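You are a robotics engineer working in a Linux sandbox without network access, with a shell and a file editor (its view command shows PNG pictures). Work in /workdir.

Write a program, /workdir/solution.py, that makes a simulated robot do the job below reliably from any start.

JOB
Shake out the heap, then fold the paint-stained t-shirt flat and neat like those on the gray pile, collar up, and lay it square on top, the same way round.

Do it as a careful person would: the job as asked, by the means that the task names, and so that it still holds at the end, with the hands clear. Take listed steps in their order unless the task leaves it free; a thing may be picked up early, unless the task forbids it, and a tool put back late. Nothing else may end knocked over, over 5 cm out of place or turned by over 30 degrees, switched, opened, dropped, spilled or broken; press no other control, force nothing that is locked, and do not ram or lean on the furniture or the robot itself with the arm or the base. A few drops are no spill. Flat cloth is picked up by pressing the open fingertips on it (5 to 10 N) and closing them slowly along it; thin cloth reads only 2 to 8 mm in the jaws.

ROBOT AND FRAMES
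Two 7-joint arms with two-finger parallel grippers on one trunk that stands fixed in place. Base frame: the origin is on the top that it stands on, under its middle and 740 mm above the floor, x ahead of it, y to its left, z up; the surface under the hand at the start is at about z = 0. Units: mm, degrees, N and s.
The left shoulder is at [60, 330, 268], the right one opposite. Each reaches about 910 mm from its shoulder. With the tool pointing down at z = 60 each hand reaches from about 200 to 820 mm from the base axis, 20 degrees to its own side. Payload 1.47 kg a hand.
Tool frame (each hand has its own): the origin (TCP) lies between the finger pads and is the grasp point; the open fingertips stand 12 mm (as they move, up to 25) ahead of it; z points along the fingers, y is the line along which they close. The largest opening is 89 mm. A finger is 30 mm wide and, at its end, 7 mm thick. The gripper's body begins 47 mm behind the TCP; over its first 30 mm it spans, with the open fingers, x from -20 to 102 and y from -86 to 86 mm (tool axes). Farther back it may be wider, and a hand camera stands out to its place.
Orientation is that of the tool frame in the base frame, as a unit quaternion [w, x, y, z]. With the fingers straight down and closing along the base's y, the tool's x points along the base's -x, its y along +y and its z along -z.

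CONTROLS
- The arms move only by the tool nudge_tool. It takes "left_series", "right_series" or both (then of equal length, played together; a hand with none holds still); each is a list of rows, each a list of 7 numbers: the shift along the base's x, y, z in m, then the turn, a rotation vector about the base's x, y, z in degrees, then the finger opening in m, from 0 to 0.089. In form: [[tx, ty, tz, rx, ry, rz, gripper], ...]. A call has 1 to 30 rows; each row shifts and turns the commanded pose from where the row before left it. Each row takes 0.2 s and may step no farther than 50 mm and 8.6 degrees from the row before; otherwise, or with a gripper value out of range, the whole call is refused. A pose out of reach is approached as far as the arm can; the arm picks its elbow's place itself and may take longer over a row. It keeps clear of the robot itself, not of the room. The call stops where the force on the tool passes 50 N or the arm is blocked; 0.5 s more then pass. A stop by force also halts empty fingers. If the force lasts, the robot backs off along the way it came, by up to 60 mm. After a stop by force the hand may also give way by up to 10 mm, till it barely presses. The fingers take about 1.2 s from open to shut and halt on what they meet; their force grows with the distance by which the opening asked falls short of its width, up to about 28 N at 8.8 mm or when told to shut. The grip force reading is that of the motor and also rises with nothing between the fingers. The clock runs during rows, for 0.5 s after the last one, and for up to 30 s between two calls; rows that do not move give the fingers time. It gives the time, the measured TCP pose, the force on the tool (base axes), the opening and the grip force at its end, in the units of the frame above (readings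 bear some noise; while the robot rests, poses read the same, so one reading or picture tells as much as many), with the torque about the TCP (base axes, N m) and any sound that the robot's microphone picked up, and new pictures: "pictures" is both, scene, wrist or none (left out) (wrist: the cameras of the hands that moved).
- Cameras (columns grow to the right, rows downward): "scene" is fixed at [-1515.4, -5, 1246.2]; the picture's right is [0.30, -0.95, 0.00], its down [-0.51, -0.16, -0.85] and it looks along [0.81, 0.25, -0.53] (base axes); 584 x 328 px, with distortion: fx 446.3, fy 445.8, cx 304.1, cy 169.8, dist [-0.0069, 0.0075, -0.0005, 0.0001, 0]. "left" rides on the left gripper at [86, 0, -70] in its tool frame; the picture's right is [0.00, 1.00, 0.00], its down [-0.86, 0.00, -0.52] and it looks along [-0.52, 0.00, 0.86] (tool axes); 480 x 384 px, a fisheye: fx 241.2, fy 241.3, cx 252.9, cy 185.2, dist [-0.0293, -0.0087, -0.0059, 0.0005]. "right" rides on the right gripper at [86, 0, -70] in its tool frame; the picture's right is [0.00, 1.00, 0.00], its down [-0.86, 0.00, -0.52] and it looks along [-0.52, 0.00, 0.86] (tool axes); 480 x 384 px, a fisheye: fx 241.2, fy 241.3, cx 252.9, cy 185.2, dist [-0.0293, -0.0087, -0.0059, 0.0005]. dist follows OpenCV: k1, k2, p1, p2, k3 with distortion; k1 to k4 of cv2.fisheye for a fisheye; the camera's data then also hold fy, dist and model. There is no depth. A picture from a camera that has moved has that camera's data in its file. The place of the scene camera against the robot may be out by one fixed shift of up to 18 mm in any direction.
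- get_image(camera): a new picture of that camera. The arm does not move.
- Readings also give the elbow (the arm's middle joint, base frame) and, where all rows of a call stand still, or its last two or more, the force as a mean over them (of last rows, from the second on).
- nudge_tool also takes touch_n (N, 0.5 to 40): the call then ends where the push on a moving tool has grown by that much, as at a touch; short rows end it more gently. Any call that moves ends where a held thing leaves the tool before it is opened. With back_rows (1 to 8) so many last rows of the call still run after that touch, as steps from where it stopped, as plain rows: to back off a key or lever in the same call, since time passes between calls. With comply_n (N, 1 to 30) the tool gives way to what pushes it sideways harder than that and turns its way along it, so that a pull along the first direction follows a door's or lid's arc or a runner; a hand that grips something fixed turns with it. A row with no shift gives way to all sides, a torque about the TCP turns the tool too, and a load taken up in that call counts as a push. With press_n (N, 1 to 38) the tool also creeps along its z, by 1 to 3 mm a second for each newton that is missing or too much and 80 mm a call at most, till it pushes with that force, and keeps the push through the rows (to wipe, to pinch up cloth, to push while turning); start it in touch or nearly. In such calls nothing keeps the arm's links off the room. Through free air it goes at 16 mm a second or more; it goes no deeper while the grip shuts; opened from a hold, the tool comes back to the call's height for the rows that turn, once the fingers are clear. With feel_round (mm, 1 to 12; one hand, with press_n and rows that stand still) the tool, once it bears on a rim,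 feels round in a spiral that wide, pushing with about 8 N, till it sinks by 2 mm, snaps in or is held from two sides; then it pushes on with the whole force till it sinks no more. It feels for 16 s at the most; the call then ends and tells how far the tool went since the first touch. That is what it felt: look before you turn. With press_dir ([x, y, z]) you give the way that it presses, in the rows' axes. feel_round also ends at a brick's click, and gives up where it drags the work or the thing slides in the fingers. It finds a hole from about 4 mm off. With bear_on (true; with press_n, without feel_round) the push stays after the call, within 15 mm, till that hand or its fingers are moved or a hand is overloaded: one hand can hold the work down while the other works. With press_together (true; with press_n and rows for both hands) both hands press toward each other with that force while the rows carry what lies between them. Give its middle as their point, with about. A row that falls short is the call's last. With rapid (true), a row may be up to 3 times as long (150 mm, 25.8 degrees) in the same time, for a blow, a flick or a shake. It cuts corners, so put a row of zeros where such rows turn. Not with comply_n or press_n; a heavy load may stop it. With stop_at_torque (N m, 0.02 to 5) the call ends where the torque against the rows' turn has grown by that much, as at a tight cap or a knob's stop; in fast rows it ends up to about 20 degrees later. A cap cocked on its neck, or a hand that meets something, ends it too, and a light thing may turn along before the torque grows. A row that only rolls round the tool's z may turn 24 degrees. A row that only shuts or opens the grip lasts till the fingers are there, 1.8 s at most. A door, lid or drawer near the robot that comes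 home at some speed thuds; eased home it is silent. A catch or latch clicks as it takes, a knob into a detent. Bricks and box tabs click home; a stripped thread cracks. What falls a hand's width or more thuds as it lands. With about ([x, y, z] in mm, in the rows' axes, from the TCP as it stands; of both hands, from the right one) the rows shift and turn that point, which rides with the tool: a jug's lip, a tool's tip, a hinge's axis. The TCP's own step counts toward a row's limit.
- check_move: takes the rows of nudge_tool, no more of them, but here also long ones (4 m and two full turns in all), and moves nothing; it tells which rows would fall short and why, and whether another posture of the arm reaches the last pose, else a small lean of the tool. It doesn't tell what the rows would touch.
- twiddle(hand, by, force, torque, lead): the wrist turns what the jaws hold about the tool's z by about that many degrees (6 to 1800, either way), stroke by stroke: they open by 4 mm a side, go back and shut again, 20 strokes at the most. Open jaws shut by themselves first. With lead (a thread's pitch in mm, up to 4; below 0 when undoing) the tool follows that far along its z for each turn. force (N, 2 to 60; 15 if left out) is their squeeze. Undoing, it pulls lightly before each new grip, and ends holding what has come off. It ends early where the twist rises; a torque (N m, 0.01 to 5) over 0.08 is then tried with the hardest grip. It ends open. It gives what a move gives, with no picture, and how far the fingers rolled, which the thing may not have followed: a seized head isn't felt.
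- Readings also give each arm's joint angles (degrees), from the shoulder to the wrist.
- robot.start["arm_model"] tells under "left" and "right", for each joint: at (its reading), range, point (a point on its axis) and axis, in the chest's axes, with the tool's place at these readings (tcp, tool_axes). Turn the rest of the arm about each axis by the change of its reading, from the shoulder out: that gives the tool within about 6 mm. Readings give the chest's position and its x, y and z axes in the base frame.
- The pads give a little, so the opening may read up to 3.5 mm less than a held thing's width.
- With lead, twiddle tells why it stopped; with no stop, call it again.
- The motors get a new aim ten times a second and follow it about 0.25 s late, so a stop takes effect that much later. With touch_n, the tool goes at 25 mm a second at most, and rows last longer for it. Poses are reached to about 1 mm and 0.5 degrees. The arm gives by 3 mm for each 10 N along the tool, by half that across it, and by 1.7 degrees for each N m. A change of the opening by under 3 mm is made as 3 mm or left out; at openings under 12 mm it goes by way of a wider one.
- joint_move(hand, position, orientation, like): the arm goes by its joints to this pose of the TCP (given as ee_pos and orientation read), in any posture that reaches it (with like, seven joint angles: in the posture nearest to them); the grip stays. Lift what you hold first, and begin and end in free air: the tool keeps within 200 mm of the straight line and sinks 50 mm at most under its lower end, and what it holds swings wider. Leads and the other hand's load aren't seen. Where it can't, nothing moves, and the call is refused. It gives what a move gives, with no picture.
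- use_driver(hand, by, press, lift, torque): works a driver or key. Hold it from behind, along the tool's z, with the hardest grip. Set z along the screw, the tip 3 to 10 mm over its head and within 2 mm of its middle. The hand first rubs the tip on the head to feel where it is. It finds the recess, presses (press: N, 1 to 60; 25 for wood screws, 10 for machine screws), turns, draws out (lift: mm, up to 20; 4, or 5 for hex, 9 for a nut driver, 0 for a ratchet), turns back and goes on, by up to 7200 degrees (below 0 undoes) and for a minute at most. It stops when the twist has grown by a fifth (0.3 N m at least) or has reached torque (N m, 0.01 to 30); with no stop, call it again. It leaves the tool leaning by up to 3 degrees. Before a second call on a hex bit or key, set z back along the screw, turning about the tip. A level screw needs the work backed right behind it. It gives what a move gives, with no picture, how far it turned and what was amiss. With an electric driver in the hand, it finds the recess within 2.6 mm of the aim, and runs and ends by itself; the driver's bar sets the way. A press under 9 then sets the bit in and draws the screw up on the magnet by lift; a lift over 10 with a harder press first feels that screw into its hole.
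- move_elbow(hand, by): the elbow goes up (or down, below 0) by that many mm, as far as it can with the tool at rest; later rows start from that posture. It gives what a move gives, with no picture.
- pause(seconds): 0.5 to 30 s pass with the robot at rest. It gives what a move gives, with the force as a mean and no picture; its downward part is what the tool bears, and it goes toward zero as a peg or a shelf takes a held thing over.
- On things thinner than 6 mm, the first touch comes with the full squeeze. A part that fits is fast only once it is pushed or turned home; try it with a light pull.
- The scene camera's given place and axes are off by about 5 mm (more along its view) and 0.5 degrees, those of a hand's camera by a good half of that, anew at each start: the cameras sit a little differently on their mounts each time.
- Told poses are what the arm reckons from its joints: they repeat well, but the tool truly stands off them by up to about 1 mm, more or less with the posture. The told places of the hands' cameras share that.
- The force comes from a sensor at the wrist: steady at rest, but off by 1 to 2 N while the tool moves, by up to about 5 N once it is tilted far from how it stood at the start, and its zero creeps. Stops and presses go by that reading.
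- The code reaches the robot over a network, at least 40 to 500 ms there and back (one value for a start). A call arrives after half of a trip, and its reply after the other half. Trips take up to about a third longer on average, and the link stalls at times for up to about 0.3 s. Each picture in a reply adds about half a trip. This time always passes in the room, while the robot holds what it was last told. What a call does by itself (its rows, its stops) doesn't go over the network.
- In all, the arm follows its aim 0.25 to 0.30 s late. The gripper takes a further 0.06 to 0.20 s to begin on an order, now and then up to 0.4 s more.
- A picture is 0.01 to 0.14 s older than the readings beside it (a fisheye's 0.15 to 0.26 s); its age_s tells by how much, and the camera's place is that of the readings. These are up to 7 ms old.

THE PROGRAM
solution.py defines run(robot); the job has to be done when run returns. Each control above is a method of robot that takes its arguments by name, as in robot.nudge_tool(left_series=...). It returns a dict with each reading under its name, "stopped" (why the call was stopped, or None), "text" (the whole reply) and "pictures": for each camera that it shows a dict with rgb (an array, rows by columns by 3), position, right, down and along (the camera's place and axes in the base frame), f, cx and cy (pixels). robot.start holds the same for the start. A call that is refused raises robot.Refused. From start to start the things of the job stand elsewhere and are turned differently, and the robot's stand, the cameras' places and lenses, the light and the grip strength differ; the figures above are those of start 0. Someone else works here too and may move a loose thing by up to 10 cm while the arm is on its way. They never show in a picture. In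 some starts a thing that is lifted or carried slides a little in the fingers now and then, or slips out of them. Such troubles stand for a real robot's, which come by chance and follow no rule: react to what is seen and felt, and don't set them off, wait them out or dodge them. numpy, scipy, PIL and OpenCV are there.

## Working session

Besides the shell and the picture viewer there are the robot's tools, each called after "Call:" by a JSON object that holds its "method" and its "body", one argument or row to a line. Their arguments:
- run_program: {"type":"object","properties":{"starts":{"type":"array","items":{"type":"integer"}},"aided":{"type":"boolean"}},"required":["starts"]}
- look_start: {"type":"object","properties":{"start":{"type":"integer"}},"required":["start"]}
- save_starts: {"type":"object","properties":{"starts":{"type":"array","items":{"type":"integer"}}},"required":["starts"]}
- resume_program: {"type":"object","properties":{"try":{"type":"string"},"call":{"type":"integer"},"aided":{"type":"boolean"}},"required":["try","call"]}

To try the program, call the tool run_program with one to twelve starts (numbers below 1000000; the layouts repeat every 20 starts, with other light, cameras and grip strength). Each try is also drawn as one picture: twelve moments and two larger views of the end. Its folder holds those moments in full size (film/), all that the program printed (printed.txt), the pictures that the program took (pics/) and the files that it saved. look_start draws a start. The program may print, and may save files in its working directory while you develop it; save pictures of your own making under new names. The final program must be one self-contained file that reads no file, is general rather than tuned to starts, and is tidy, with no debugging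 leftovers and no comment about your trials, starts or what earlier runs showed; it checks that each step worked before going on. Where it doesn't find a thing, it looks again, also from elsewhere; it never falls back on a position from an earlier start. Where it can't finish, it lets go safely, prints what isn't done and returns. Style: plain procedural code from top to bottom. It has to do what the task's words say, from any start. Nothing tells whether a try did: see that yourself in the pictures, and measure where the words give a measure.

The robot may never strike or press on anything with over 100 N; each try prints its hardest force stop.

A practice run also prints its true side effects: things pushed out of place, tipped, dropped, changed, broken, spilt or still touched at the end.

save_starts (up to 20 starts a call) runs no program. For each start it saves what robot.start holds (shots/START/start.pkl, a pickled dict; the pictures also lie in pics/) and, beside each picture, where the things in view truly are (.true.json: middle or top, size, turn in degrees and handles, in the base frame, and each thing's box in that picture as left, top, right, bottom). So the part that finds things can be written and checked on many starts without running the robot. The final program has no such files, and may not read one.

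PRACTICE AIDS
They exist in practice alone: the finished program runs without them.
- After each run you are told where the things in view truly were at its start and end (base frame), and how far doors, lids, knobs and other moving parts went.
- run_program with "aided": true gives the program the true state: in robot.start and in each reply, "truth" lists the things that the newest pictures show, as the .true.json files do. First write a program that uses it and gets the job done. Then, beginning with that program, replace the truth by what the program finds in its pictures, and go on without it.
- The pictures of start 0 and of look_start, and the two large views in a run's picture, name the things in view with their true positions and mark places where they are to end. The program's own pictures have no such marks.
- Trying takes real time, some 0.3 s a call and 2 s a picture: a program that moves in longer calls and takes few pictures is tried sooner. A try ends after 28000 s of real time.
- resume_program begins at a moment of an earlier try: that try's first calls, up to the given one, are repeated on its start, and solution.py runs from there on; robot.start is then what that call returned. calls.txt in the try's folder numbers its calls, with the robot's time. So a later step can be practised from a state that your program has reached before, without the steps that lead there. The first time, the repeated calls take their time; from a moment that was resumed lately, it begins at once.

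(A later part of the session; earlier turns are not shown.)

```bash
cd /workdir && cat lib.py arm.py see.py fit.py
```

```text
"""Shake out the t-shirt, fold it and lay it on the pile.

A pose is [x, y, z of the fingertips, heading of the hand camera's side, lean toward x, lean toward y, grip].
A fit is the place of the flat shirt: [x, y of the hem's middle, bearing from hem to collar].
"""
import cv2
import numpy as np
from scipy.ndimage import minimum_filter1d
from scipy.optimize import least_squares
from scipy.spatial.transform import Rotation as Rot
from scipy.stats import theilslopes

HANDS = ('left', 'right')
OTHER = {'left': 'right', 'right': 'left'}
SIDE = {'left': 1.0, 'right': -1.0}
SHOULDER = {hand: np.array([60.0, 330 * SIDE[hand], 268]) for hand in HANDS}
REACH = 914.0
WALL = -500.0
MAST = np.array([[48.0, 0, 0], [-190, 0, 830]])
LEANS = np.array(sorted(((x, y) for x in np.arange(-100, 101, 2.5) for y in np.arange(-100, 101, 2.5)), key=np.linalg.norm))
S = {}


class Trouble(Exception):
    """A step did not work."""


# ---------------------------------------------------------------- poses

def unit(degrees):
    return np.array([np.cos(np.radians(degrees)), np.sin(np.radians(degrees))])


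def bearing(vector):
    return float(np.degrees(np.arctan2(vector[1], vector[0])))


def wrap(degrees, period=360.0):
    return (degrees + period / 2) % period - period / 2


def handy(hand, place):
    """The heading at which the wrist is in the middle of its range."""
    return bearing(np.asarray(place[:2]) - SHOULDER[hand][:2])


def tip(opening):
    """How far the fingertips stand ahead of the TCP."""
    return np.interp(opening, [0, 30, 50, 70, 89], [25, 24.5, 22, 18, 12])


def turn_of(pose):
    heading, x, y = np.asarray(pose, float).T[3:6]
    return Rot.from_rotvec(np.array([y, -x, 0 * x]).T, degrees=True) * Rot.from_rotvec(180 * np.array([*unit(heading / 2), 0 * x]).T, degrees=True)


def tcp_of(pose):
    return pose[..., :3] - turn_of(pose).apply([0, 0, 1]) * tip(pose[..., 6:])


def lean_for(hand, place, wanted=(0, 0)):
    """The lean nearest to the wanted one at which the arm is neither stretched nor cramped."""
    leans = LEANS + wanted
    size = np.radians(np.linalg.norm(leans, axis=1, keepdims=True))
    axes = np.hstack([np.radians(leans) * np.sinc(size / np.pi), -np.cos(size)])
    wrist = np.asarray(place) - SHOULDER[hand] - 272 * axes
    aside = wrist - axes * (wrist * axes).sum(1, keepdims=True)
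    wrist -= 76 * aside / (np.linalg.norm(aside, axis=1, keepdims=True) + 1e-9)
    span, out = np.linalg.norm(wrist, axis=1), wrist[:, :2] @ unit(handy(hand, place))
    amiss = np.maximum.reduce([span - np.interp(place[2], [60, 200], [615, 575]), 235 - span, 120 - out - (hand == 'left') * np.clip(place[2] - 400, 0, 200)])
    return leans[np.argmax(amiss <= max(0, amiss.min() + 4))]


def measured(hand):
    w, x, y, z = S['reply'][hand + '_orientation']
    return np.array(S['reply'][hand + '_ee_pos'], float), Rot.from_quat([x, y, z, w])


def joints(hand):
    return np.array(S['reply'][hand + '_joint angles'], float)


def width(hand):
    return S['reply'][hand + '_gripper_width']


def holds(hand):
    return S['pose'][hand][6] == 0 and width(hand) > 0.8


def take_readings(hand):
    """Let the measured pose be the commanded one."""
    place, turn = S['aim'][hand] = measured(hand)
    pose, z = S['pose'][hand], turn.apply([0, 0, 1])
    lean = np.degrees(np.arccos(np.clip(-z[2], -1, 1))) * unit(bearing(z))
    heading = bearing((Rot.from_rotvec([-lean[1], lean[0], 0], degrees=True) * turn).apply([1, 0, 0]))
    pose[:6] = [*place + tip(pose[6]) * z, pose[3] + wrap(heading - pose[3]), *lean]


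def begin(robot):
    S.update(robot=robot, reply=robot.start, pose={}, aim={}, chest=np.array(robot.start['chest position'], float))
    S['arms'] = {h: {k: np.array(v, float) for k, v in robot.start['arm_model'][h].items()} for h in HANDS}
    for hand in HANDS:
        S['arms'][hand]['axis'] /= np.linalg.norm(S['arms'][hand]['axis'], axis=1, keepdims=True)
        heading = handy(hand, measured(hand)[0]) + SIDE[hand] * joints(hand)[6]
        S['pose'][hand] = np.array([0, 0, 0, heading, 0, 0, 0 if width(hand) < 20 else width(hand)], float)
        take_readings(hand)
    dbg_begin(robot)  #D


# ---------------------------------------------------------------- keeping the elbows off the wall and the mast

def cross(a, b):
    return a[..., [1, 2, 0]] * b[..., [2, 0, 1]] - a[..., [2, 0, 1]] * b[..., [1, 2, 0]]


def chain(hand, q):
    """Tool place and axes, and each joint's point and axis, at the joint angles q (one posture or several)."""
    model = S['arms'][hand]
    angles, spin = np.radians(q - model['at'])[..., None, None], cross(np.eye(3), model['axis'][:, None])
    owns = np.eye(3) + np.sin(angles) * spin + (1 - np.cos(angles)) * (spin @ spin)
    turn, place, points, axes = np.eye(3), model['point'][0] + S['chest'] + 0 * q[..., :3], [], []
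    for k, link in enumerate(np.diff([*model['point'], model['tcp']], axis=0)):
        turn = turn @ owns[..., k, :, :]
        points.append(place)
        axes.append(turn @ model['axis'][k])
        place = place + turn @ link
    return place, turn @ model['tool_axes'].T, np.stack(points, -2), np.stack(axes, -2)


def follow(hand, postures, goal, aim, swing=0.0):
    """One step of least joint motion toward a tool pose, as the arm takes it; swing moves the elbow aside meanwhile."""
    place, turn, points, axes = chain(hand, postures)
    error = np.hstack([goal - place, 150 * cross(turn.transpose(0, 2, 1), aim.T).sum(1)])
    error *= np.minimum(1, 60 / (np.linalg.norm(error, axis=1, keepdims=True) + 1e-9))
    effects = np.concatenate([cross(axes, place[:, None] - points), 300 * axes], 2)
    change = np.degrees(effects @ np.linalg.solve(effects.transpose(0, 2, 1) @ effects + 200 * np.eye(6), error[..., None]))[..., 0]
    if np.any(swing):
        idle = np.linalg.svd(effects)[0][..., -1]
        drift = (idle[:, :3, None] * cross(axes[:, :3], points[:, 3:4] - points[:, :3])).sum(1)
        change += idle * (swing * np.sign((drift * cross(points[:, 4] - points[:, 0], points[:, 3] - points[:, 0])).sum(1)))[:, None]
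    return np.clip(postures + change, *S['arms'][hand]['range'].T), points, axes


def clearance(hand, postures, points, axes):
    """How far elbow, forearm and wrist stay from the wall, the mast and the other arm's side, and the rolling joints from their stops."""
    elbow, wrist = points[:, 3], points[:, 4]
    bulge = elbow + 115 * SIDE[hand] * axes[:, 3]
    beads = np.array([bulge, bulge + 0.4 * (wrist - bulge), elbow, (elbow + wrist) / 2, wrist])
    along = (MAST[1] - MAST[0]) / np.linalg.norm(MAST[1] - MAST[0])
    room = np.minimum(beads[..., 1] - WALL, np.linalg.norm(cross(beads - MAST[0], along), axis=2) - 30) - np.array([[20], [30], [55], [55], [80]])
    own_side = SIDE[hand] * elbow[:, 1] - np.clip(0.5 * SIDE[hand] * wrist[:, 1] - 60, -100, 100)
    return np.minimum.reduce([room.min(0), own_side, 2 * (S['arms'][hand]['range'][::2, 1] - np.abs(postures[:, ::2])).min(1)])


def keep_clear(hand, poses, least):
    """Swing the elbow aside if these poses would bring the arm near something; False if no posture leaves the least room."""
    poses = np.array(poses)
    way = np.r_[0, np.cumsum(np.maximum(np.linalg.norm(np.diff(poses[:, :3], axis=0), axis=1), 4 * np.linalg.norm(np.diff(poses[:, 3:6], axis=0), axis=1)) + 1e-3)]
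    fine = np.array([np.interp(np.linspace(0, way[-1], int(way[-1] / 22) + 2), way, column) for column in poses.T]).T
    goals, aims = tcp_of(fine), turn_of(fine).as_matrix()
    swings, own = np.arange(-30, 31), 30
    postures = np.tile(joints(hand), (len(swings), 1))
    for share in [0.3] * 12 + [0]:
        postures, points, axes = follow(hand, postures, goals[0], aims[0], share * swings)
    ahead, gaps, heights, now = postures, np.inf, points[:, 3, 2], clearance(hand, postures, points, axes)
    for goal, aim in zip([*goals[1:], goals[-1]], [*aims[1:], aims[-1]]):
        last, (ahead, points, axes) = ahead, follow(hand, ahead, goal, aim)
        gaps = np.minimum(gaps, clearance(hand, last, points, axes))
    gaps = minimum_filter1d(gaps, 3)
    if gaps[own] > 10:
        return True
    scores, steady = np.full(len(swings), -np.inf), {}
    for k, swing in enumerate(swings):
        passed = np.linspace(own, k, abs(swing) + 1).astype(int)
        rises = np.diff(heights[passed])
        steady[k] = (rises > 1.2).all() or (rises < -1.2).all()
        if (steady[k] or poses[0, 2] > 110) and now[passed].min() > min(now[own], 8) - 3:
            scores[k] = min(gaps[k], 28) - 0.15 * abs(postures[k, 0]) - 0.2 * abs(swing) - 3 * (swing != 0)
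    best = scores.argmax()
    if gaps[best] < 10: print('   TIGHT', hand, np.round(gaps[[own, best]]), np.round(poses[0]), np.round(poses[-1]))  #D
    if gaps[best] < least or best == own:
        return gaps[best] >= least
    if steady[best]:
        S['reply'] = S['robot'].move_elbow(hand=hand, by=float(heights[best] - heights[own]))
    else:
        place, turn = S['aim'][hand]
        S['reply'] = S['robot'].joint_move(hand=hand, position=place.tolist(), orientation=np.roll(turn.as_quat(), 1).tolist(), like=postures[best].tolist())
    dbg_keep(S['reply'])  #D
    print('   swivel', hand, swings[best], np.round(gaps[[own, best]]), 'elbow' if steady[best] else 'joint', 'j1', round(postures[best, 0]), 'err', np.abs(joints(hand) - postures[best]).max().round())  #D
    return True


# ---------------------------------------------------------------- moving

def at(place=None, heading=None, lean=None, grip=None, z=None, rows=1):
    """A waypoint. What is left out stays, but at a new place the hand stands upright if it can."""
    x, y, height = (None,) * 3 if place is None else (*place, None)[:3]
    if lean is None:
        lean = (None, None) if place is None else (0, 0)
    return np.array([x, y, height if z is None else z, heading, *lean, grip], float), rows


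def poses_along(paths, step):
    """The pose after each row for hands that go through their waypoints side by side."""
    poses = {hand: [S['pose'][hand]] for hand in paths}
    for k in range(max(map(len, paths.values()))):
        goals, rows = {}, 1
        for hand, path in paths.items():
            (given, least), here = path[k] if k < len(path) else at(), poses[hand][-1]
            goal = goals[hand] = np.where(np.isnan(given), here, given)
            if not np.isnan(given[:6]).all():
                goal[:3] -= (goal[:3] - SHOULDER[hand]) * max(0, 1 - REACH / np.linalg.norm(goal[:3] - SHOULDER[hand]))
                goal[3] = np.clip(goal[3], handy(hand, goal) - 160, handy(hand, goal) + 160)
                goal[4:6] = lean_for(hand, goal[:3], goal[4:6])
            rows = max(rows, least, int(np.ceil(max(np.linalg.norm(goal[:3] - here[:3]) / step, np.linalg.norm(goal[3:6] - here[3:6]) / 14))))
        for hand in paths:
            poses[hand] += list(np.linspace(poses[hand][-1], goals[hand], rows + 1)[1:])
    return poses


def row_to(hand, pose):
    place, turn = S['aim'][hand]
    shift, spin = tcp_of(pose) - place, (turn_of(pose) * turn.inv()).as_rotvec(degrees=True)
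    shift *= min(1, 149.5 / (np.linalg.norm(shift) + 1e-9))
    spin *= min(1, 25.6 / (np.linalg.norm(spin) + 1e-9))
    if np.linalg.norm(shift) < 0.02 and np.linalg.norm(spin) < 0.01:
        shift, spin = np.zeros(3), np.zeros(3)
    S['pose'][hand], S['aim'][hand] = pose.copy(), (place + shift, Rot.from_rotvec(spin, degrees=True) * turn)
    return [*map(float, shift / 1000), *map(float, spin), float(np.clip(pose[6], 0, 89)) / 1000]


def play(poses):
    """Send the rows to these poses, in parts if they are many or need more than one posture."""
    rows = len(next(iter(poses.values()))) - 1
    if rows > 30 or not all(keep_clear(hand, poses[hand], 8 if rows > 4 else -10) for hand in poses):
        if rows <= 4:
            raise Trouble('an arm has no room')
        play({hand: part[:rows // 2 + 1] for hand, part in poses.items()})
        play({hand: part[rows // 2:] for hand, part in poses.items()})
        return
    series = {hand + '_series': [row_to(hand, pose) for pose in part[1:]] for hand, part in poses.items()}
    reply = S['reply'] = S['robot'].nudge_tool(rapid=True, **series)
    dbg_keep(reply)  #D
    if reply['stopped'] or 'out of reach' in reply['text']:
        dbg_off()  #D
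        for hand, part in poses.items():
            S['pose'][hand][6] = 0 if width(hand) < 15 and 0 in (part[0][6], part[-1][6]) else width(hand)
            take_readings(hand)
        if reply['stopped'] or any(np.linalg.norm((S['pose'][hand] - part[-1])[[0, 1, 2, 6]]) > 12 for hand, part in poses.items()):
            raise Trouble(reply['stopped'] or 'a hand fell short')


def move(paths, step=80.0):
    """Take the hands through their waypoints, at most step mm in a row."""
    play(poses_along(paths, step))


def move_holding(paths, step=80.0):
    move(paths, step)
    if not all(holds(hand) for hand in paths):
        raise Trouble('the shirt slipped out')


def both(*pairs):
    """Paths for both hands from (left, right) pairs of waypoints."""
    return {hand: [pair[k] for pair in pairs] for k, hand in enumerate(HANDS)}


def shake(hands, stroke, times):
    paths = {}
    for hand in hands:
        place, lean = S['pose'][hand][:3], S['pose'][hand][4:6]
        paths[hand] = [at(place + stroke, lean=lean), at(), at(place, lean=lean), at()] * times + [at()]
    move_holding(paths, 145)


def fingers_at(point, level, heading, lean, opening):
    """A waypoint at which the fingers' lowest edge is at that level."""
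    axes = turn_of([0, 0, 0, heading, *lean]).as_matrix()
    return at((*point, level + 13 * abs(axes[2, 0]) + (opening / 2 + 3) * abs(axes[2, 1])), heading, lean, opening)


def pinch_path(hand, point, heading, opening=60.0, level=0.0, outward=(0, 0), lean=(0, 0), above=120.0):
    """Press the open fingertips on the cloth and close them along it. With outward, the inner finger stays at the point."""
    lean = lean_for(hand, (*point, level + 5), lean)

    def fingers(gap, height=0.0):
        return fingers_at(point + np.multiply(outward, gap / 2), level + height, heading, lean, gap)
    return [fingers(opening, h) for h in (above, 30, 8, 0, 0)] + [fingers(gap) for gap in np.linspace(opening, 0, 8)[1:]] + [at(rows=3)]


def release_path(hand, level, away):
    """Let go of an edge that has been set down, and leave upward and along away, so that it falls that way."""
    place, heading, lean = S['pose'][hand][:2], S['pose'][hand][3], S['pose'][hand][4:6]
    steps = (6, 0, 12), (12, 0, 24), (18, 0, 36), (18, 0, 36), (40, 14, 36), (60, 110, 36)
    return [fingers_at(place + shift * np.asarray(away), level + rise, heading, lean, gap) for shift, rise, gap in steps]


# ---------------------------------------------------------------- seeing

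CELL = 2.0
PILE_TOP = 48.0
FAR, NEAR, LEFT, RIGHT = 700.0, 60.0, 780.0, -520.0
GX, GY = np.meshgrid(np.arange(FAR, NEAR, -CELL), np.arange(LEFT, RIGHT, -CELL), indexing='ij')
TABLE = (GX < 668) & (GY > -484) & (GY < 738) & ~((GX < 250) & (GY > 605))


def cell_of(points):
    points = np.asarray(points, float)
    return np.stack([(LEFT - points[..., 1]) / CELL, (FAR - points[..., 0]) / CELL], -1)


def place_of(cells):
    cells = np.asarray(cells, float)
    return np.stack([FAR - cells[..., 1] * CELL, LEFT - cells[..., 0] * CELL], -1)


def disc(radius):
    size = 2 * int(round(radius / CELL)) + 1
    return cv2.getStructuringElement(cv2.MORPH_ELLIPSE, (size, size))


def morph(mask, how, radius):
    return cv2.morphologyEx(mask.astype(np.uint8), how, disc(radius)) > 0


def polygon(points):
    mask = np.zeros(GX.shape, np.uint8)
    cv2.fillPoly(mask, [np.round(cell_of(points) * 8).astype(np.int32)], 1, shift=3)
    return mask > 0


def project(pic, points):
    """Pixels of points in a fisheye picture, and their angles from its axis."""
    d = (points - np.array(pic['position'])) @ np.array([pic['right'], pic['down'], pic['along']]).T
    across = np.hypot(d[..., 0], d[..., 1]) + 1e-9
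    angle = np.arctan2(across, d[..., 2])
    scale = angle * np.polyval(list(pic['dist'])[::-1] + [1], np.minimum(angle, 1.3) ** 2) / across
    return pic['f'] * scale * d[..., 0] + pic['cx'], pic['fy'] * scale * d[..., 1] + pic['cy'], angle


def robot_pixels(pic, hand):
    """Where the robot itself may show in the picture of that hand's camera."""
    mask = np.zeros(pic['rgb'].shape[:2], np.uint8)
    mask[312:] = 1
    place, turned = measured(hand)
    half = width(hand) / 2
    for side in (-1, 1):
        corners = [(x, side * y, z) for x in (-17, 17) for y, z in ((half - 3, tip(2 * half) + 3), (half + 10, tip(2 * half) + 3), (half - 3, -45), (half + 22, -20), (half + 48, -45))]
        u, v, _ = project(pic, place + turned.apply(corners))
        cv2.fillConvexPoly(mask, cv2.convexHull(np.c_[u, v].astype(np.int32)), 1)
    mask = cv2.dilate(mask, np.ones((7, 7), np.uint8))
    limbs = [((40, 0, 0), (30, 0, 100), 55), (*MAST, 30)]
    for h in HANDS:
        tcp, turn, points, axes = chain(h, joints(h))
        limbs += [(points[0] * [1, 1, 0], points[0], 72), (points[0], points[3], 95)]
        if h != hand:
            body = tcp - 85 * turn[:, 2] + 30 * turn[:, 0]
            limbs += [(points[3], points[4], 125), (points[4], body, 95), (body, tcp - 15 * turn[:, 2], 45 + width(h) / 2)]
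    for a, b, radius in limbs:
        beads = np.linspace(a, b, 12)
        for u, v, angle, distance in zip(*project(pic, beads), np.linalg.norm(beads - pic['position'], axis=1)):
            if angle < 1.5 and distance > radius:
                cv2.circle(mask, (int(u), int(v)), int(pic['f'] * np.arcsin(radius / distance) * 1.1), 1, -1)
    return mask


def top_view(pic, z=0.0):
    """The picture as a map of the level z, and where that map is good."""
    u, v, angle = project(pic, np.dstack([GX, GY, np.full_like(GX, z)]))
    u, v = u.astype(np.float32), v.astype(np.float32)
    image = cv2.remap(pic['rgb'].astype(np.float32), u, v, cv2.INTER_LINEAR)
    hidden = cv2.remap(pic['robot'], u, v, cv2.INTER_NEAREST, borderValue=1) > 0
    return image, ~hidden & (angle < 0.97) & (v > 2)


def not_wood(image, seen):
    """What lacks the table's brown."""
    tone = np.log(cv2.GaussianBlur(image, (0, 0), 1.0) + 4)
    brown = 0.5 * tone[..., 0] + tone[..., 1] - 1.5 * tone[..., 2]
    values = brown[seen & TABLE]
    wood = np.median(values[values > np.percentile(values, 96) - 0.15])
    return (brown < wood - 0.22) & seen & TABLE


def pieces(mask, least):
    """The connected parts of at least that area (mm2), holes filled, largest first."""
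    contours = [c for c in cv2.findContours(mask.astype(np.uint8), cv2.RETR_EXTERNAL, cv2.CHAIN_APPROX_NONE)[0] if cv2.contourArea(c) * CELL ** 2 >= least]
    return [cv2.drawContours(np.zeros(GX.shape, np.uint8), [c], -1, 1, -1) > 0 for c in sorted(contours, key=cv2.contourArea, reverse=True)]


def shot(hand):
    reply = S['robot'].get_image(camera=hand)
    dbg_keep(reply)  #D
    pic = reply['pictures'][hand]
    pic['robot'] = robot_pixels(pic, hand)
    return pic


def points_of(mask):
    return np.c_[GX[mask], GY[mask]]


def box_corners(box):
    """Corners of a box [x, y, bearing, length, width]."""
    return box[:2] + np.array([[1, 1], [1, -1], [-1, -1], [-1, 1]]) * box[3:] / 2 @ np.array([unit(box[2]), unit(box[2] + 90)])


def find_pile(pic):
    """The box round the pile's top, its bearing pointing away from the robot."""
    view, seen = top_view(pic, PILE_TOP)
    for piece in pieces(morph(not_wood(view, seen), cv2.MORPH_OPEN, 36), 70000):
        corners = cv2.boxPoints(cv2.minAreaRect(points_of(piece).astype(np.float32))).astype(float)
        short, long = sorted([corners[1] - corners[0], corners[2] - corners[1]], key=np.linalg.norm)
        box = np.array([*corners.mean(0), wrap(bearing(long), 180), np.linalg.norm(long), np.linalg.norm(short)])
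        if 320 < box[3] < 420 and 250 < box[4] < 330:
            return box
    return None


def pile_shadow(pic, margin=12):
    """The part of the table's map that the pile covers or hides."""
    eye = np.array(pic['position'])
    corners = box_corners(S['pile'])
    spread = np.vstack([corners, eye[:2] + (corners - eye[:2]) * eye[2] / (eye[2] - PILE_TOP)])
    return morph(polygon(cv2.convexHull(spread.astype(np.float32))[:, 0]), cv2.MORPH_DILATE, margin)


def see_shirt(pics, z=3.0):
    """Maps of the shirt on the table from these pictures: image, cloth, and where the answer is known."""
    image, gray, known = np.zeros(GX.shape + (3,), np.float32), np.zeros(GX.shape, bool), np.zeros(GX.shape, bool)
    slant = np.full(GX.shape, np.inf)
    for pic in pics:
        view, seen = top_view(pic, z)
        x, y, height = pic['position']
        mine, other = np.hypot(GX - x, GY - y) / height, not_wood(view, seen)
        free = seen & TABLE & ~pile_shadow(pic)
        if (other & free).sum() > 500:
            view *= 150 / np.median(view[other & free], 0)
        new = free & (mine < slant)
        image[new | (seen & ~known)], gray[new], slant[new] = view[new | (seen & ~known)], other[new], mine[new]
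        known |= new
    spots = S['spots'] & known
    known &= ~spots
    share = cv2.GaussianBlur((gray & known).astype(np.float32), (0, 0), 6) / (cv2.GaussianBlur(known.astype(np.float32), (0, 0), 6) + 1e-6)
    found = pieces(morph(gray & (known | (spots & (share > 0.5))), cv2.MORPH_OPEN, 4), 2500)
    found = [f for f in found if morph(f, cv2.MORPH_ERODE, 14).any()]
    cloth = np.any(found, 0) if found else np.zeros(GX.shape, bool)
    return dict(image=image, cloth=cloth, known=known)


def look(hands=HANDS, z=3.0):
    return see_shirt([shot(hand) for hand in hands], z)


def ribs(view, zone):
    """The bearing of the knit's ribs, which run from hem to collar; None where the cloth is too crumpled to show them."""
    inside = morph(view['cloth'] & zone, cv2.MORPH_ERODE, 10).astype(np.float32)
    tone = np.log(view['image'].sum(2) + 12)
    fine = np.clip(tone - cv2.GaussianBlur(tone, (0, 0), 2.5), -0.02, 0.02) * cv2.GaussianBlur(inside, (0, 0), 2)
    power = cv2.GaussianBlur(np.fft.fftshift(np.abs(np.fft.fft2(fine, (768, 768))) ** 2).astype(np.float32), (0, 0), 2)
    across, waves = unit(np.arange(180.0)), 768 * CELL / np.arange(10, 16, 0.2)
    polar = cv2.remap(power, np.float32(384 + np.outer(across[0], waves)), np.float32(384 - np.outer(across[1], waves)), cv2.INTER_LINEAR)
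    strength = (polar / (np.median(polar, 0) + 1e-9)).max(1)
    print('   ribs', strength.argmax(), round(float(strength.max())))  #D
    return float(strength.argmax()) if strength.max() > 60 else None


# ---------------------------------------------------------------- the shirt's pattern

HALF = [(0, 0), (238, 0), (241, 408), (286, 392), (375, 517), (207, 622), (95, 659), (74, 682), (45, 671), (0, 667)]
OUTLINE = np.array(HALF + [(-u, v) for u, v in HALF[-2:0:-1]], float)


def on_shirt(fit, points):
    """Table places of points (across, from the hem up) of the shirt's pattern; across grows to the right of its axis."""
    points = np.asarray(points, float)
    return fit[:2] + points[..., :1] * unit(fit[2] - 90) + points[..., 1:] * unit(fit[2])


def in_pattern(fit, points):
    return (np.asarray(points, float) - fit[:2]) @ np.array([unit(fit[2] - 90), unit(fit[2])]).T


def gaps_to(outline, points):
    """Distances of points from a closed outline."""
    edges = np.roll(outline, -1, 0) - outline
    offsets = points[:, None] - outline
    share = np.clip((offsets * edges).sum(2) / (edges ** 2).sum(1), 0, 1)
    return np.linalg.norm(offsets - share[..., None] * edges, axis=2).min(1)


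def rim_of(view, zone):
    """Points of the cloth's rim that are well inside the zone."""
    cells = np.vstack([c[:, 0] for c in cv2.findContours(view['cloth'].astype(np.uint8), cv2.RETR_EXTERNAL, cv2.CHAIN_APPROX_NONE)[0]])
    return place_of(cells[morph(zone, cv2.MORPH_ERODE, 4)[cells[:, 1], cells[:, 0]]])


def fit_shirt(view, zone, angles=range(0, 360, 4)):
    """Where the flat pattern matches the cloth in the zone: [x, y of the hem's middle, axis], and the area amiss."""
    zone = zone & view['known']
    votes = cv2.resize(((2.0 * view['cloth'] - 1) * zone).astype(np.float32), None, fx=0.25, fy=0.25, interpolation=cv2.INTER_AREA)
    votes, best = np.pad(votes, 80), (-np.inf,)
    for angle in angles:
        shape = on_shirt(np.array([0, 0, angle]), OUTLINE - [0, 330])
        stamp = cv2.fillPoly(np.zeros((105, 105), np.uint8), [np.round((52 - shape[:, ::-1] / (4 * CELL)) * 8).astype(np.int32)], 1, shift=3)
        _, score, _, corner = cv2.minMaxLoc(cv2.matchTemplate(votes, stamp.astype(np.float32), cv2.TM_CCORR))
        best = max(best, (score, angle, corner))
    fit = np.r_[place_of((np.array(best[2]) - 28) * 4 + 1.5) - 330 * unit(best[1]), best[1]]
    rim = rim_of(view, zone)[::3]
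    if len(rim) > 10:
        fit = least_squares(lambda f: gaps_to(OUTLINE, in_pattern(f, rim)), fit, loss='cauchy', f_scale=5, x_scale=[1, 1, 0.2], max_nfev=25).x
    pattern = polygon(on_shirt(fit, OUTLINE))
    amiss = zone & ((view['cloth'] & ~morph(pattern, cv2.MORPH_DILATE, 14)) | (~view['cloth'] & morph(pattern, cv2.MORPH_ERODE, 14)))
    return fit, amiss.sum() * CELL ** 2


def stains(view):
    """The area of paint on the cloth's upper side."""
    inside = morph(view['cloth'], cv2.MORPH_ERODE, 16)
    tone = np.log(cv2.GaussianBlur(view['image'], (0, 0), 1.0) + 4)
    hue = tone - tone.mean(2, keepdims=True)
    return (morph(inside & (np.linalg.norm(hue - np.median(hue[inside], 0), axis=2) > 0.13), cv2.MORPH_OPEN, 2)).sum() * CELL ** 2
```

```bash
cd /workdir && for s in 20 21 22 23; do echo "=== $s"; grep -v "^gap" runs/023_start$s/out.txt | cut -c1-170; done
```

```text
=== 20
   truth #0 [[167, -87, 2], [223, 41, 1], [291, -59, 2], [146, -16, 1], [267, 177, 2]] open 0.13 top 131.0 down
pile [433. 487.  -9. 361. 287.]
   swivel right -7 [ 4. 37.] joint j1 0 err 1.0
pinched #10 t=22.4 wall=438 | l [322, 22, 0] w=8.5 ff=14 F=[-0.6, 5.5, 24.2] | r [500, -350, 620] w=88.8 ff=0 F=[-0.2, 0.5, 0.2]
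   truth #15 [[486, -236, 2], [435, -261, 30], [480, -345, 1], [388, -72, 1], [475, -167, 2]] open 0.18 top 100.0 up
pinched #16 t=48.3 wall=994 | l [400, 330, 480] w=59.6 ff=0 F=[-0.3, 0.2, 0.3] | r [378, -22, 0] w=8.7 ff=4 F=[2.6, -2.0, 10.8]
   truth #20 [[546, -324, 7], [381, -188, 4], [456, -210, 1], [456, -312, 241], [499, -344, 27]] open 0.11 top 370.0 down
pinched #21 t=63.9 wall=1324 | l [396, -206, 0] w=7.1 ff=22 F=[-0.2, 0.3, 2.7] | r [480, -340, 345] w=3.9 ff=23 F=[0.2, -0.1, -0.4]
   truth #25 [[669, 22, 542], [597, 35, 682], [584, 48, 623], [627, -281, 663], [648, -37, 552]] open 0.13 top 712.0 down
laid #26 t=76.7 wall=1728 | l [227, -17, 318] w=6.0 ff=18 F=[-0.2, -0.8, -1.0] | r [340, -404, 225] w=3.9 ff=22 F=[0.2, 0.9, -0.2]
   truth #27 [[279, 2, 166], [224, -26, 316], [194, 33, 113], [359, -352, 180], [280, -65, 162]] open 0.14 top 366.0 down
   truth #28 [[280, 3, 167], [224, -26, 316], [188, 16, 114], [360, -352, 181], [280, -65, 162]] open 0.13 top 366.0 down
   ribs 107 12
   turn ('left', 0)
   truth #30 [[283, -47, 14], [253, 38, 10], [203, 20, 18], [362, -377, 82], [285, -116, 11]] open 0.21 top 175.0 up
A step failed: no cloth within reach of the left hand
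   truth #36 [[392, -24, 3], [281, -220, 5], [271, -301, 15], [379, -73, 79], [397, -78, 4]] open 0.15 top 129.0 up
pile [433. 487.  -9. 361. 288.]
pinched #43 t=106.0 wall=2265 | l [436, -82, 0] w=11.3 ff=26 F=[0.3, -1.9, 11.0] | r [500, -350, 620] w=88.8 ff=0 F=[0.0, 0.2, 0.1]
   truth #48 [[360, -72, 10], [584, -11, 2], [464, -89, 10], [362, -303, 81], [456, -249, 43]] open 0.19 top 107.0 down
pinched #49 t=128.2 wall=2766 | l [400, 330, 480] w=60.5 ff=0 F=[-0.1, -0.1, 0.0] | r [554, -14, 0] w=3.9 ff=23 F=[0.1, 0.4, 5.7]
   truth #53 [[452, -291, 30], [510, -320, 345], [430, -236, 30], [472, -161, 1], [466, -151, 12]] open 0.18 top 367.0 up
pinched #54 t=144.2 wall=3101 | l [370, -108, 0] w=6.0 ff=17 F=[-0.8, -1.0, 11.8] | r [480, -340, 345] w=3.7 ff=22 F=[0.3, 0.0, -0.2]
   truth #63 [[596, -229, 275], [608, -335, 686], [643, -25, 382], [568, 198, 471], [609, 237, 585]] open 0.14 top 707.0 up
   truth #65 [[499, -211, 2], [344, -336, 240], [409, -27, 5], [240, 202, 35], [288, 229, 144]] open 0.22 top 263.0 down
   truth #66 [[499, -211, 2], [344, -336, 240], [409, -27, 5], [245, 199, 34], [288, 229, 144]] open 0.22 top 262.0 down
   ribs 125 215
   turn ('left', 0)
   truth #68 [[500, -210, 2], [345, -336, 148], [408, -40, 6], [240, 207, 7], [286, 204, 15]] open 0.33 top 172.0 down
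pinched #69 t=177.1 wall=3687 | l [488, -200, 0] w=7.6 ff=5 F=[-0.5, -0.6, 3.8] | r [330, -370, 150] w=3.7 ff=21 F=[0.3, 0.3, -0.1]
   truth #77 [[596, 54, 682], [607, -331, 688], [558, -396, 187], [608, 34, 154], [563, -210, 57]] open 0.12 top 708.0 down
   swivel right 11 [ 1. 26.] joint j1 2 err 0.0
laid #79 t=195.1 wall=4346 | l [227, -17, 318] w=3.2 ff=27 F=[0.7, -1.6, -0.9] | r [340, -404, 225] w=3.7 ff=21 F=[-0.1, 1.9, 0.2]
   truth #80 [[228, -10, 328], [341, -358, 222], [672, -457, 8], [559, 64, 20], [695, -100, -32]] open 0.62 top 334.0 up
   ribs 15 123
   truth #83 [[228, -10, 428], [340, -358, 322], [557, -476, 7], [422, 46, 20], [592, -111, 2]] open 0.49 top 434.0 up
   turn ('right', 50)
   truth #86 [[228, -10, 161], [383, -307, 16], [558, -476, 7], [420, 44, 19], [592, -111, 2]] open 0.56 top 167.0 up
pinched #87 t=217.2 wall=5045 | l [227, -17, 150] w=3.2 ff=28 F=[-0.1, -0.1, -0.1] | r [460, 66, 0] w=7.6 ff=3 F=[-0.6, 0.1, 5.7]
   truth #97 [[596, 183, 684], [563, 8, 310], [675, -318, 129], [630, -287, 605], [697, -370, 506]] open 0.13 top 700.0 up
   swivel right 10 [ 2. 27.] joint j1 1 err 1.0
laid #99 t=238.1 wall=5687 | l [202, 113, 318] w=3.2 ff=27 F=[0.5, -1.1, -0.7] | r [340, -404, 225] w=3.7 ff=26 F=[0.3, 1.0, 0.0]
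   truth #100 [[203, 120, 328], [320, -17, 2], [679, -209, 10], [353, -334, 142], [429, -421, 45]] open 0.46 top 334.0 up
TIME CAP
=== 21
   truth #0 [[289, -88, 2], [225, 35, 1], [346, 25, 2], [221, -61, 1], [147, 155, 2]] open 0.13 top 131.0 down
pile [424. 416.   4. 357. 281.]
   swivel right -7 [ 1. 34.] joint j1 1 err 1.0
pinched #10 t=15.9 wall=254 | l [334, 62, 0] w=9.7 ff=27 F=[-2.3, -0.8, 17.8] | r [500, -350, 620] w=88.7 ff=0 F=[0.0, 0.0, -0.2]
   truth #15 [[459, -246, 1], [447, -302, 23], [479, -337, 1], [397, 21, 1], [497, -195, 5]] open 0.21 top 90.0 up
pinched #16 t=40.3 wall=700 | l [400, 330, 480] w=59.7 ff=0 F=[0.2, 0.0, 0.0] | r [438, 24, 0] w=7.2 ff=6 F=[1.2, -0.8, 4.4]
   truth #20 [[372, -196, 28], [360, -105, 2], [548, -198, 16], [459, -330, 329], [488, -359, 72]] open 0.18 top 374.0 down
pinched #21 t=57.2 wall=990 | l [374, -108, 0] w=4.4 ff=28 F=[-1.1, -1.1, 9.9] | r [480, -340, 345] w=6.5 ff=3 F=[0.0, 0.1, -0.5]
   truth #29 [[637, 103, 437], [584, 220, 670], [604, 6, 197], [601, -369, 653], [634, -306, 401]] open 0.13 top 701.0 up
   truth #31 [[373, 99, 8], [282, 213, 233], [592, 1, 1], [314, -371, 219], [402, -315, 2]] open 0.34 top 270.0 down
   ribs 129 497
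   turn ('left', 0)
   truth #34 [[365, 76, 12], [326, 264, 29], [590, 2, 1], [311, -373, 130], [409, -319, 2]] open 0.43 top 178.0 down
pinched #35 t=87.9 wall=1628 | l [570, 4, 0] w=8.0 ff=5 F=[-0.6, -1.1, 4.3] | r [330, -370, 150] w=6.5 ff=3 F=[-0.2, 0.1, -0.6]
   truth #41 [[553, -315, 142], [566, 143, 154], [592, 229, 686], [599, -362, 660], [635, -117, 569]] open 0.13 top 701.0 down
   truth #43 [[530, -324, 2], [592, 143, 1], [299, 226, 251], [317, -359, 227], [324, -116, 121]] open 0.45 top 266.0 up
   truth #44 [[530, -324, 2], [592, 143, 1], [299, 226, 251], [317, -360, 227], [331, -116, 122]] open 0.45 top 266.0 up
   ribs 2 539
   turn ('right', 50)
   truth #46 [[522, -323, 2], [592, 143, 1], [300, 226, 162], [315, -299, 33], [338, -71, 6]] open 0.48 top 173.0 up
pinched #47 t=116.2 wall=2253 | l [300, 221, 150] w=4.4 ff=25 F=[0.1, -0.1, 0.1] | r [594, 130, 1] w=7.2 ff=5 F=[0.6, -1.2, 5.4]
   truth #54 [[634, -302, 233], [603, -368, 681], [593, 124, 685], [553, -4, 52], [580, -55, 401]] open 0.08 top 699.0 down
   swivel right 12 [-2. 27.] joint j1 2 err 0.0
laid #56 t=133.0 wall=2623 | l [212, 41, 318] w=4.0 ff=24 F=[0.3, -0.9, -0.5] | r [330, -421, 225] w=4.0 ff=28 F=[-0.3, 1.4, -0.3]
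   truth #57 [[583, -430, 10], [330, -418, 223], [212, 45, 328], [642, 35, 1], [294, -97, 35]] open 0.48 top 337.0 down
   ribs 97 370
   held fit [ 385. -512.  101.] 12520.0 15932.0
   truth #60 [[492, -440, 9], [330, -417, 324], [212, 46, 429], [532, 21, 1], [247, -109, 124]] open 0.34 top 437.0 down
   turn ('left', 0)
   truth #63 [[492, -440, 9], [330, -418, 149], [261, 21, 27], [531, 21, 1], [174, -108, 2]] open 0.41 top 174.0 down
pinched #64 t=150.5 wall=2920 | l [530, 40, 0] w=7.6 ff=4 F=[-0.5, -1.0, 4.8] | r [330, -421, 150] w=4.0 ff=28 F=[-0.2, 0.2, -0.2]
   truth #73 [[635, -62, 362], [603, -367, 681], [566, -177, 220], [609, 364, 678], [596, 178, 343]] open 0.16 top 699.0 down
   truth #75 [[423, -58, 6], [333, -367, 239], [547, -180, 2], [308, 361, 234], [429, 176, 2]] open 0.35 top 265.0 up
   ribs 36 17
   turn ('left', 0)
   truth #78 [[423, -66, 6], [334, -367, 149], [551, -181, 2], [303, 293, 57], [421, 163, 2]] open 0.43 top 174.0 up
pinched #79 t=177.0 wall=3458 | l [534, -166, 0] w=4.0 ff=28 F=[-0.7, -0.6, 2.6] | r [330, -370, 150] w=4.0 ff=28 F=[-0.1, 0.5, -0.5]
   truth #86 [[622, -381, 269], [604, -367, 681], [597, 123, 680], [571, -24, 35], [603, 139, 363]] open 0.1 top 699.0 down
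laid #87 t=192.5 wall=3769 | l [215, 24, 318] w=3.6 ff=29 F=[1.0, -1.3, -0.3] | r [330, -421, 225] w=4.0 ff=27 F=[-0.4, 1.2, -0.1]
   truth #88 [[537, -496, 1], [332, -417, 223], [220, 44, 331], [670, 48, 1], [295, 101, 28]] open 0.57 top 339.0 down
   ribs 90 287
   held fit [ 319. -498.   90.] 1212.0 7076.0
folded #90 t=197.3 wall=3962 | l [339, 45, 18] w=3.6 ff=28 F=[0.4, -0.4, 0.4] | r [318, -423, 18] w=4.0 ff=28 F=[-0.2, 0.4, 0.3]
   truth #92 [[537, -496, 1], [336, -419, 25], [382, 57, 10], [669, 48, 1], [292, 105, 2]] open 0.64 top 53.0 down
   ribs 89 462
   flat fit [ 329. -517.   91.] 3648.0 stains 0.0 layout [ 401.64893445 -449.13329313   99.78222758]
   hem top 0.0 649.0
   swivel right -25 [ 0. 33.] joint j1 -82 err 5.0
   OFF #95 t=206.3 wall=4067 | l [430, 107, -1] w=55.7 ff=0 F=[-0.7, 1.0, -2.2] | r [445, -462, 1] w=56.0 ff=0 F=[-0.4, -0.2, 0.4]
['stops so far: 1, the hardest at 50 N', 'stopped in row 9 (right hand): the force on the tool passed its limit at 50 N (the readings are from after the stop); the comman
A step failed: stopped in row 9 (right hand): the force on the tool passed its limit at 50 N (the readings are from after the stop); the commanded pose is now the measure
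pile [427. 417.   4. 357. 281.]
A step failed: the controller broke the call off; the robot may have moved
   swivel right 30 [-21.  49.] joint j1 -9 err 0.0
pile [425. 415.   3. 356. 280.]
pinched #119 t=269.4 wall=5075 | l [634, 44, 0] w=6.5 ff=3 F=[0.3, -0.5, 1.3] | r [500, -350, 620] w=88.7 ff=0 F=[-0.2, -0.1, -0.2]
   truth #124 [[469, -81, 11], [526, -14, 2], [455, 114, 8], [475, -365, 2], [445, -189, 30]] open 0.24 top 75.0 up
TIME CAP
=== 22
   truth #0 [[118, 126, 2], [232, 47, 1], [121, -1, 2], [191, 134, 1], [357, -23, 2]] open 0.13 top 131.0 down
pile [423. 337.   7. 357. 284.]
   swivel right -7 [ 2. 34.] joint j1 1 err 0.0
pinched #10 t=19.2 wall=409 | l [342, -10, 0] w=8.2 ff=28 F=[-0.9, -1.6, 14.5] | r [500, -350, 620] w=88.9 ff=0 F=[0.4, 0.2, -0.3]
   truth #15 [[347, -87, 2], [456, -104, 2], [478, -172, 33], [316, -123, 23], [479, -332, 49]] open 0.15 top 128.0 down
pinched #16 t=39.0 wall=809 | l [400, 330, 480] w=60.1 ff=0 F=[-0.2, 0.2, 0.3] | r [434, -54, 0] w=7.0 ff=18 F=[0.9, 0.1, 8.2]
   truth #20 [[425, -289, 206], [456, -296, 124], [440, -183, 1], [454, -213, 18], [402, -242, 4]] open 0.1 top 374.0 up
pinched #21 t=54.3 wall=1120 | l [440, -200, 0] w=6.6 ff=23 F=[-1.9, -0.7, 8.3] | r [480, -340, 345] w=6.2 ff=16 F=[0.1, 0.0, -0.5]
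   truth #27 [[523, -267, 614], [663, -356, 484], [590, 66, 686], [594, 104, 683], [547, 93, 398]] open 0.15 top 699.0 up
laid #28 t=69.1 wall=1595 | l [216, -5, 318] w=5.5 ff=20 F=[0.2, -1.2, -0.8] | r [307, -439, 225] w=5.9 ff=14 F=[0.1, 1.0, -0.6]
   truth #29 [[202, -362, 212], [345, -398, 35], [206, -22, 320], [221, 11, 333], [214, 44, 25]] open 0.13 top 341.0 up
   truth #30 [[201, -363, 215], [328, -400, 31], [206, -22, 320], [221, 11, 333], [205, 43, 25]] open 0.13 top 341.0 up
   ribs 0 0
   turn ('left', 0)
   truth #32 [[202, -390, 87], [351, -410, 7], [244, 29, 60], [332, -15, 6], [178, 26, 2]] open 0.21 top 183.0 up
A step failed: no cloth within reach of the left hand
   truth #38 [[302, -43, 4], [387, -50, 9], [262, -273, 37], [348, -196, 7], [343, -346, 2]] open 0.15 top 135.0 down
pile [422. 338.   7. 355. 284.]
pinched #45 t=94.3 wall=2066 | l [442, -148, 0] w=6.6 ff=22 F=[-1.7, -1.1, 7.1] | r [500, -350, 620] w=88.9 ff=0 F=[0.2, 0.4, -0.1]
   truth #50 [[362, -99, 2], [438, -143, 1], [410, -217, 7], [357, -187, 1], [538, -332, 9]] open 0.16 top 130.0 down
pinched #51 t=114.3 wall=2470 | l [400, 330, 480] w=60.1 ff=0 F=[-0.2, -0.1, 0.1] | r [398, -102, 0] w=7.0 ff=17 F=[-0.6, 1.1, 14.7]
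   truth #55 [[473, -306, 327], [545, -359, 10], [494, -115, 7], [414, -272, 31], [463, -234, 2]] open 0.15 top 382.0 up
pinched #56 t=138.1 wall=2920 | l [498, -114, 0] w=4.3 ff=24 F=[-1.2, -0.7, 2.9] | r [480, -340, 345] w=4.3 ff=28 F=[0.1, 0.0, -1.0]
   truth #64 [[598, -339, 667], [636, -182, 402], [593, 239, 686], [575, -233, 217], [612, 106, 364]] open 0.12 top 708.0 up
   truth #66 [[323, -338, 233], [402, -172, 15], [300, 239, 250], [560, -246, 2], [426, 98, 5]] open 0.32 top 276.0 up
   ribs 42 151
   turn ('left', 0)
   truth #69 [[319, -339, 139], [404, -177, 15], [405, 181, 14], [560, -247, 2], [419, 90, 6]] open 0.38 top 186.0 up
pinched #70 t=172.6 wall=3600 | l [548, -248, 4] w=2.7 ff=28 F=[-0.2, -0.4, 1.9] | r [330, -370, 150] w=4.3 ff=28 F=[0.0, 0.3, -0.6]
   truth #78 [[584, -342, 648], [573, -376, 378], [587, -182, 70], [598, 83, 682], [567, 61, 338]] open 0.09 top 710.0 down
laid #79 t=189.3 wall=4112 | l [215, -2, 318] w=2.3 ff=28 F=[0.4, -2.0, -1.1] | r [307, -439, 225] w=4.3 ff=28 F=[0.1, 1.8, -0.1]
   truth #80 [[275, -424, 208], [349, -483, 24], [648, -136, 4], [214, -4, 319], [316, 29, 9]] open 0.42 top 338.0 up
   ribs 80 175
   truth #83 [[275, -424, 308], [270, -457, 44], [539, -141, 4], [214, -4, 420], [234, 19, 77]] open 0.28 top 439.0 up
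   truth #84 [[275, -424, 308], [278, -455, 44], [539, -141, 4], [214, -4, 420], [237, 18, 77]] open 0.28 top 439.0 up
   turn ('left', 0)
   truth #86 [[272, -425, 138], [258, -475, 2], [538, -141, 4], [308, -72, 13], [202, 2, 2]] open 0.34 top 187.0 up
pinched #87 t=201.7 wall=4620 | l [542, -148, 0] w=3.9 ff=24 F=[-1.0, -1.0, 3.7] | r [307, -439, 150] w=4.3 ff=28 F=[-0.1, -0.1, -0.4]
   truth #97 [[583, -341, 652], [606, -201, 391], [595, 252, 683], [553, -253, 315], [574, 75, 361]] open 0.14 top 711.0 up
   truth #99 [[304, -337, 231], [386, -204, 7], [297, 252, 246], [404, -240, 1], [407, 70, 2]] open 0.25 top 275.0 up
   ribs 23 51
   turn ('right', 0)
   truth #102 [[279, -337, 11], [386, -191, 6], [298, 252, 156], [402, -241, 1], [407, 76, 2]] open 0.29 top 173.0 up
TIME CAP
=== 23
   truth #0 [[90, 62, 2], [228, 47, 1], [153, -48, 2], [151, 104, 1], [371, 46, 2]] open 0.13 top 131.0 down
pile [419. 459.  20. 351. 282.]
   swivel right -14 [-30.  35.] joint j1 1 err 1.0
pinched #10 t=16.3 wall=261 | l [352, 48, 0] w=7.6 ff=25 F=[-2.2, 2.1, 19.3] | r [500, -350, 620] w=88.8 ff=0 F=[0.2, -0.1, 0.0]
   truth #15 [[375, -52, 4], [450, -87, 1], [497, -183, 43], [347, -107, 20], [482, -312, 53]] open 0.15 top 131.0 down
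pinched #16 t=42.3 wall=724 | l [400, 330, 480] w=60.4 ff=0 F=[0.0, -0.2, 0.2] | r [442, -54, 0] w=8.8 ff=6 F=[0.1, -2.0, 13.6]
   truth #20 [[454, -288, 180], [480, -291, 152], [496, -205, 13], [347, -232, 1], [479, -312, 1]] open 0.11 top 377.0 up
pinched #21 t=62.9 wall=1190 | l [434, -206, 0] w=8.4 ff=6 F=[-2.3, -1.0, 9.6] | r [480, -340, 345] w=5.2 ff=28 F=[-0.2, 0.0, -0.7]
   truth #27 [[657, -296, 547], [646, -317, 480], [600, -109, 162], [570, 75, 638], [551, 89, 454]] open 0.13 top 701.0 down
laid #28 t=78.1 wall=1612 | l [211, 60, 318] w=4.0 ff=27 F=[0.2, -1.3, -0.7] | r [340, -409, 225] w=5.2 ff=28 F=[-0.4, 1.0, -0.1]
   truth #29 [[354, -332, 98], [388, -397, 20], [542, -53, 2], [200, 17, 245], [237, 75, 77]] open 0.32 top 340.0 up
   ribs 79 287
   turn ('left', 0)
   truth #32 [[342, -356, 26], [397, -409, 3], [541, -53, 2], [215, 0, 42], [218, 44, 2]] open 0.33 top 184.0 up
pinched #33 t=89.4 wall=1849 | l [536, -70, 0] w=4.0 ff=28 F=[-0.9, -0.6, 3.4] | r [340, -409, 150] w=5.2 ff=27 F=[0.0, 0.2, -0.5]
   truth #41 [[545, -272, 571], [652, -290, 499], [601, 203, 679], [585, -197, 131], [599, 102, 335]] open 0.13 top 698.0 up
   truth #43 [[251, -282, 161], [348, -291, 49], [299, 204, 238], [563, -215, 1], [439, 92, 3]] open 0.36 top 270.0 up
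   ribs 54 84
   turn ('left', 0)
   truth #46 [[225, -312, 50], [346, -316, 21], [355, 61, 7], [563, -215, 1], [425, 79, 4]] open 0.4 top 181.0 up
pinched #47 t=115.6 wall=2416 | l [580, -228, 4] w=4.3 ff=28 F=[-0.8, -0.4, 4.1] | r [330, -370, 150] w=5.2 ff=27 F=[0.0, 0.0, -0.5]
   truth #54 [[562, -347, 498], [539, -325, 535], [571, -217, 108], [588, 73, 680], [561, 70, 350]] open 0.11 top 698.0 down
laid #55 t=131.8 wall=2812 | l [217, 31, 318] w=3.6 ff=28 F=[0.3, -1.6, -0.4] | r [340, -409, 225] w=5.2 ff=27 F=[-0.3, 1.1, -0.5]
   truth #56 [[300, -389, 64], [266, -403, 102], [612, -123, 1], [208, 10, 308], [290, 61, 16]] open 0.36 top 341.0 down
   ribs 75 101
   turn ('right', 0)
   truth #59 [[287, -410, 3], [218, -425, 13], [612, -123, 1], [207, 11, 142], [282, 58, 4]] open 0.43 top 174.0 down
pinched #60 t=142.2 wall=3016 | l [217, 31, 150] w=3.6 ff=28 F=[-0.2, -0.2, 0.4] | r [598, -144, 0] w=4.0 ff=28 F=[-0.6, 0.5, 2.9]
   swivel right -8 [ 5. 39.] elbow j1 0 err 5.0
   truth #70 [[584, 211, 238], [591, -225, 180], [607, -358, 696], [600, 259, 669], [599, -48, 538]] open 0.11 top 697.0 up
   truth #72 [[539, 223, 2], [590, -212, 5], [347, -359, 247], [297, 259, 230], [312, -48, 105]] open 0.43 top 261.0 down
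   truth #73 [[539, 223, 2], [590, -212, 5], [347, -359, 247], [297, 258, 230], [320, -48, 105]] open 0.43 top 261.0 down
   ribs 5 220
   turn ('right', 50)
   truth #75 [[551, 231, 2], [578, -215, 2], [327, -337, 1], [292, 262, 140], [292, -18, 6]] open 0.47 top 173.0 down
pinched #76 t=170.4 wall=3592 | l [300, 286, 150] w=3.6 ff=28 F=[-0.1, -0.1, 0.0] | r [536, 216, 2] w=3.6 ff=23 F=[-0.1, -1.2, 3.6]
   swivel right -1 [-50.  51.] elbow j1 26 err 2.0
   truth #85 [[605, -358, 698], [668, -391, 237], [542, 26, 69], [601, 59, 667], [567, -74, 408]] open 0.08 top 699.0 up
   swivel right 22 [-35.  26.] joint j1 1 err 0.0
laid #87 t=190.1 wall=4255 | l [219, 18, 318] w=3.1 ff=28 F=[0.4, -1.0, -0.3] | r [340, -409, 225] w=3.6 ff=22 F=[-0.1, 0.6, -0.6]
   truth #88 [[346, -389, 234], [584, -402, 9], [607, 22, 7], [227, -4, 299], [284, -133, 44]] open 0.43 top 336.0 up
   ribs 100 348
   held fit [ 369. -538.  102.] 11812.0 19336.0
   turn ('left', 0)
   truth #91 [[348, -391, 160], [584, -402, 9], [605, 23, 7], [359, -74, 17], [270, -137, 2]] open 0.48 top 169.0 up
pinched #92 t=210.2 wall=4909 | l [600, 44, 0] w=6.0 ff=4 F=[-0.7, -0.8, 3.4] | r [340, -409, 150] w=3.6 ff=23 F=[-0.1, 0.1, -0.7]
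   truth #100 [[605, -357, 699], [611, -76, 360], [596, 386, 687], [581, -141, 208], [603, 205, 347]] open 0.12 top 699.0 up
   swivel left -30 [-16. 157.] joint j1 -14 err 1.0
   truth #103 [[347, -360, 252], [420, -80, 9], [301, 388, 248], [563, -161, 10], [454, 189, 5]] open 0.37 top 260.0 up
   ribs 39 12
   turn ('left', 0)
   truth #106 [[348, -359, 159], [423, -88, 7], [345, 312, 58], [566, -161, 8], [444, 181, 5]] open 0.42 top 168.0 up
TIME CAP
```

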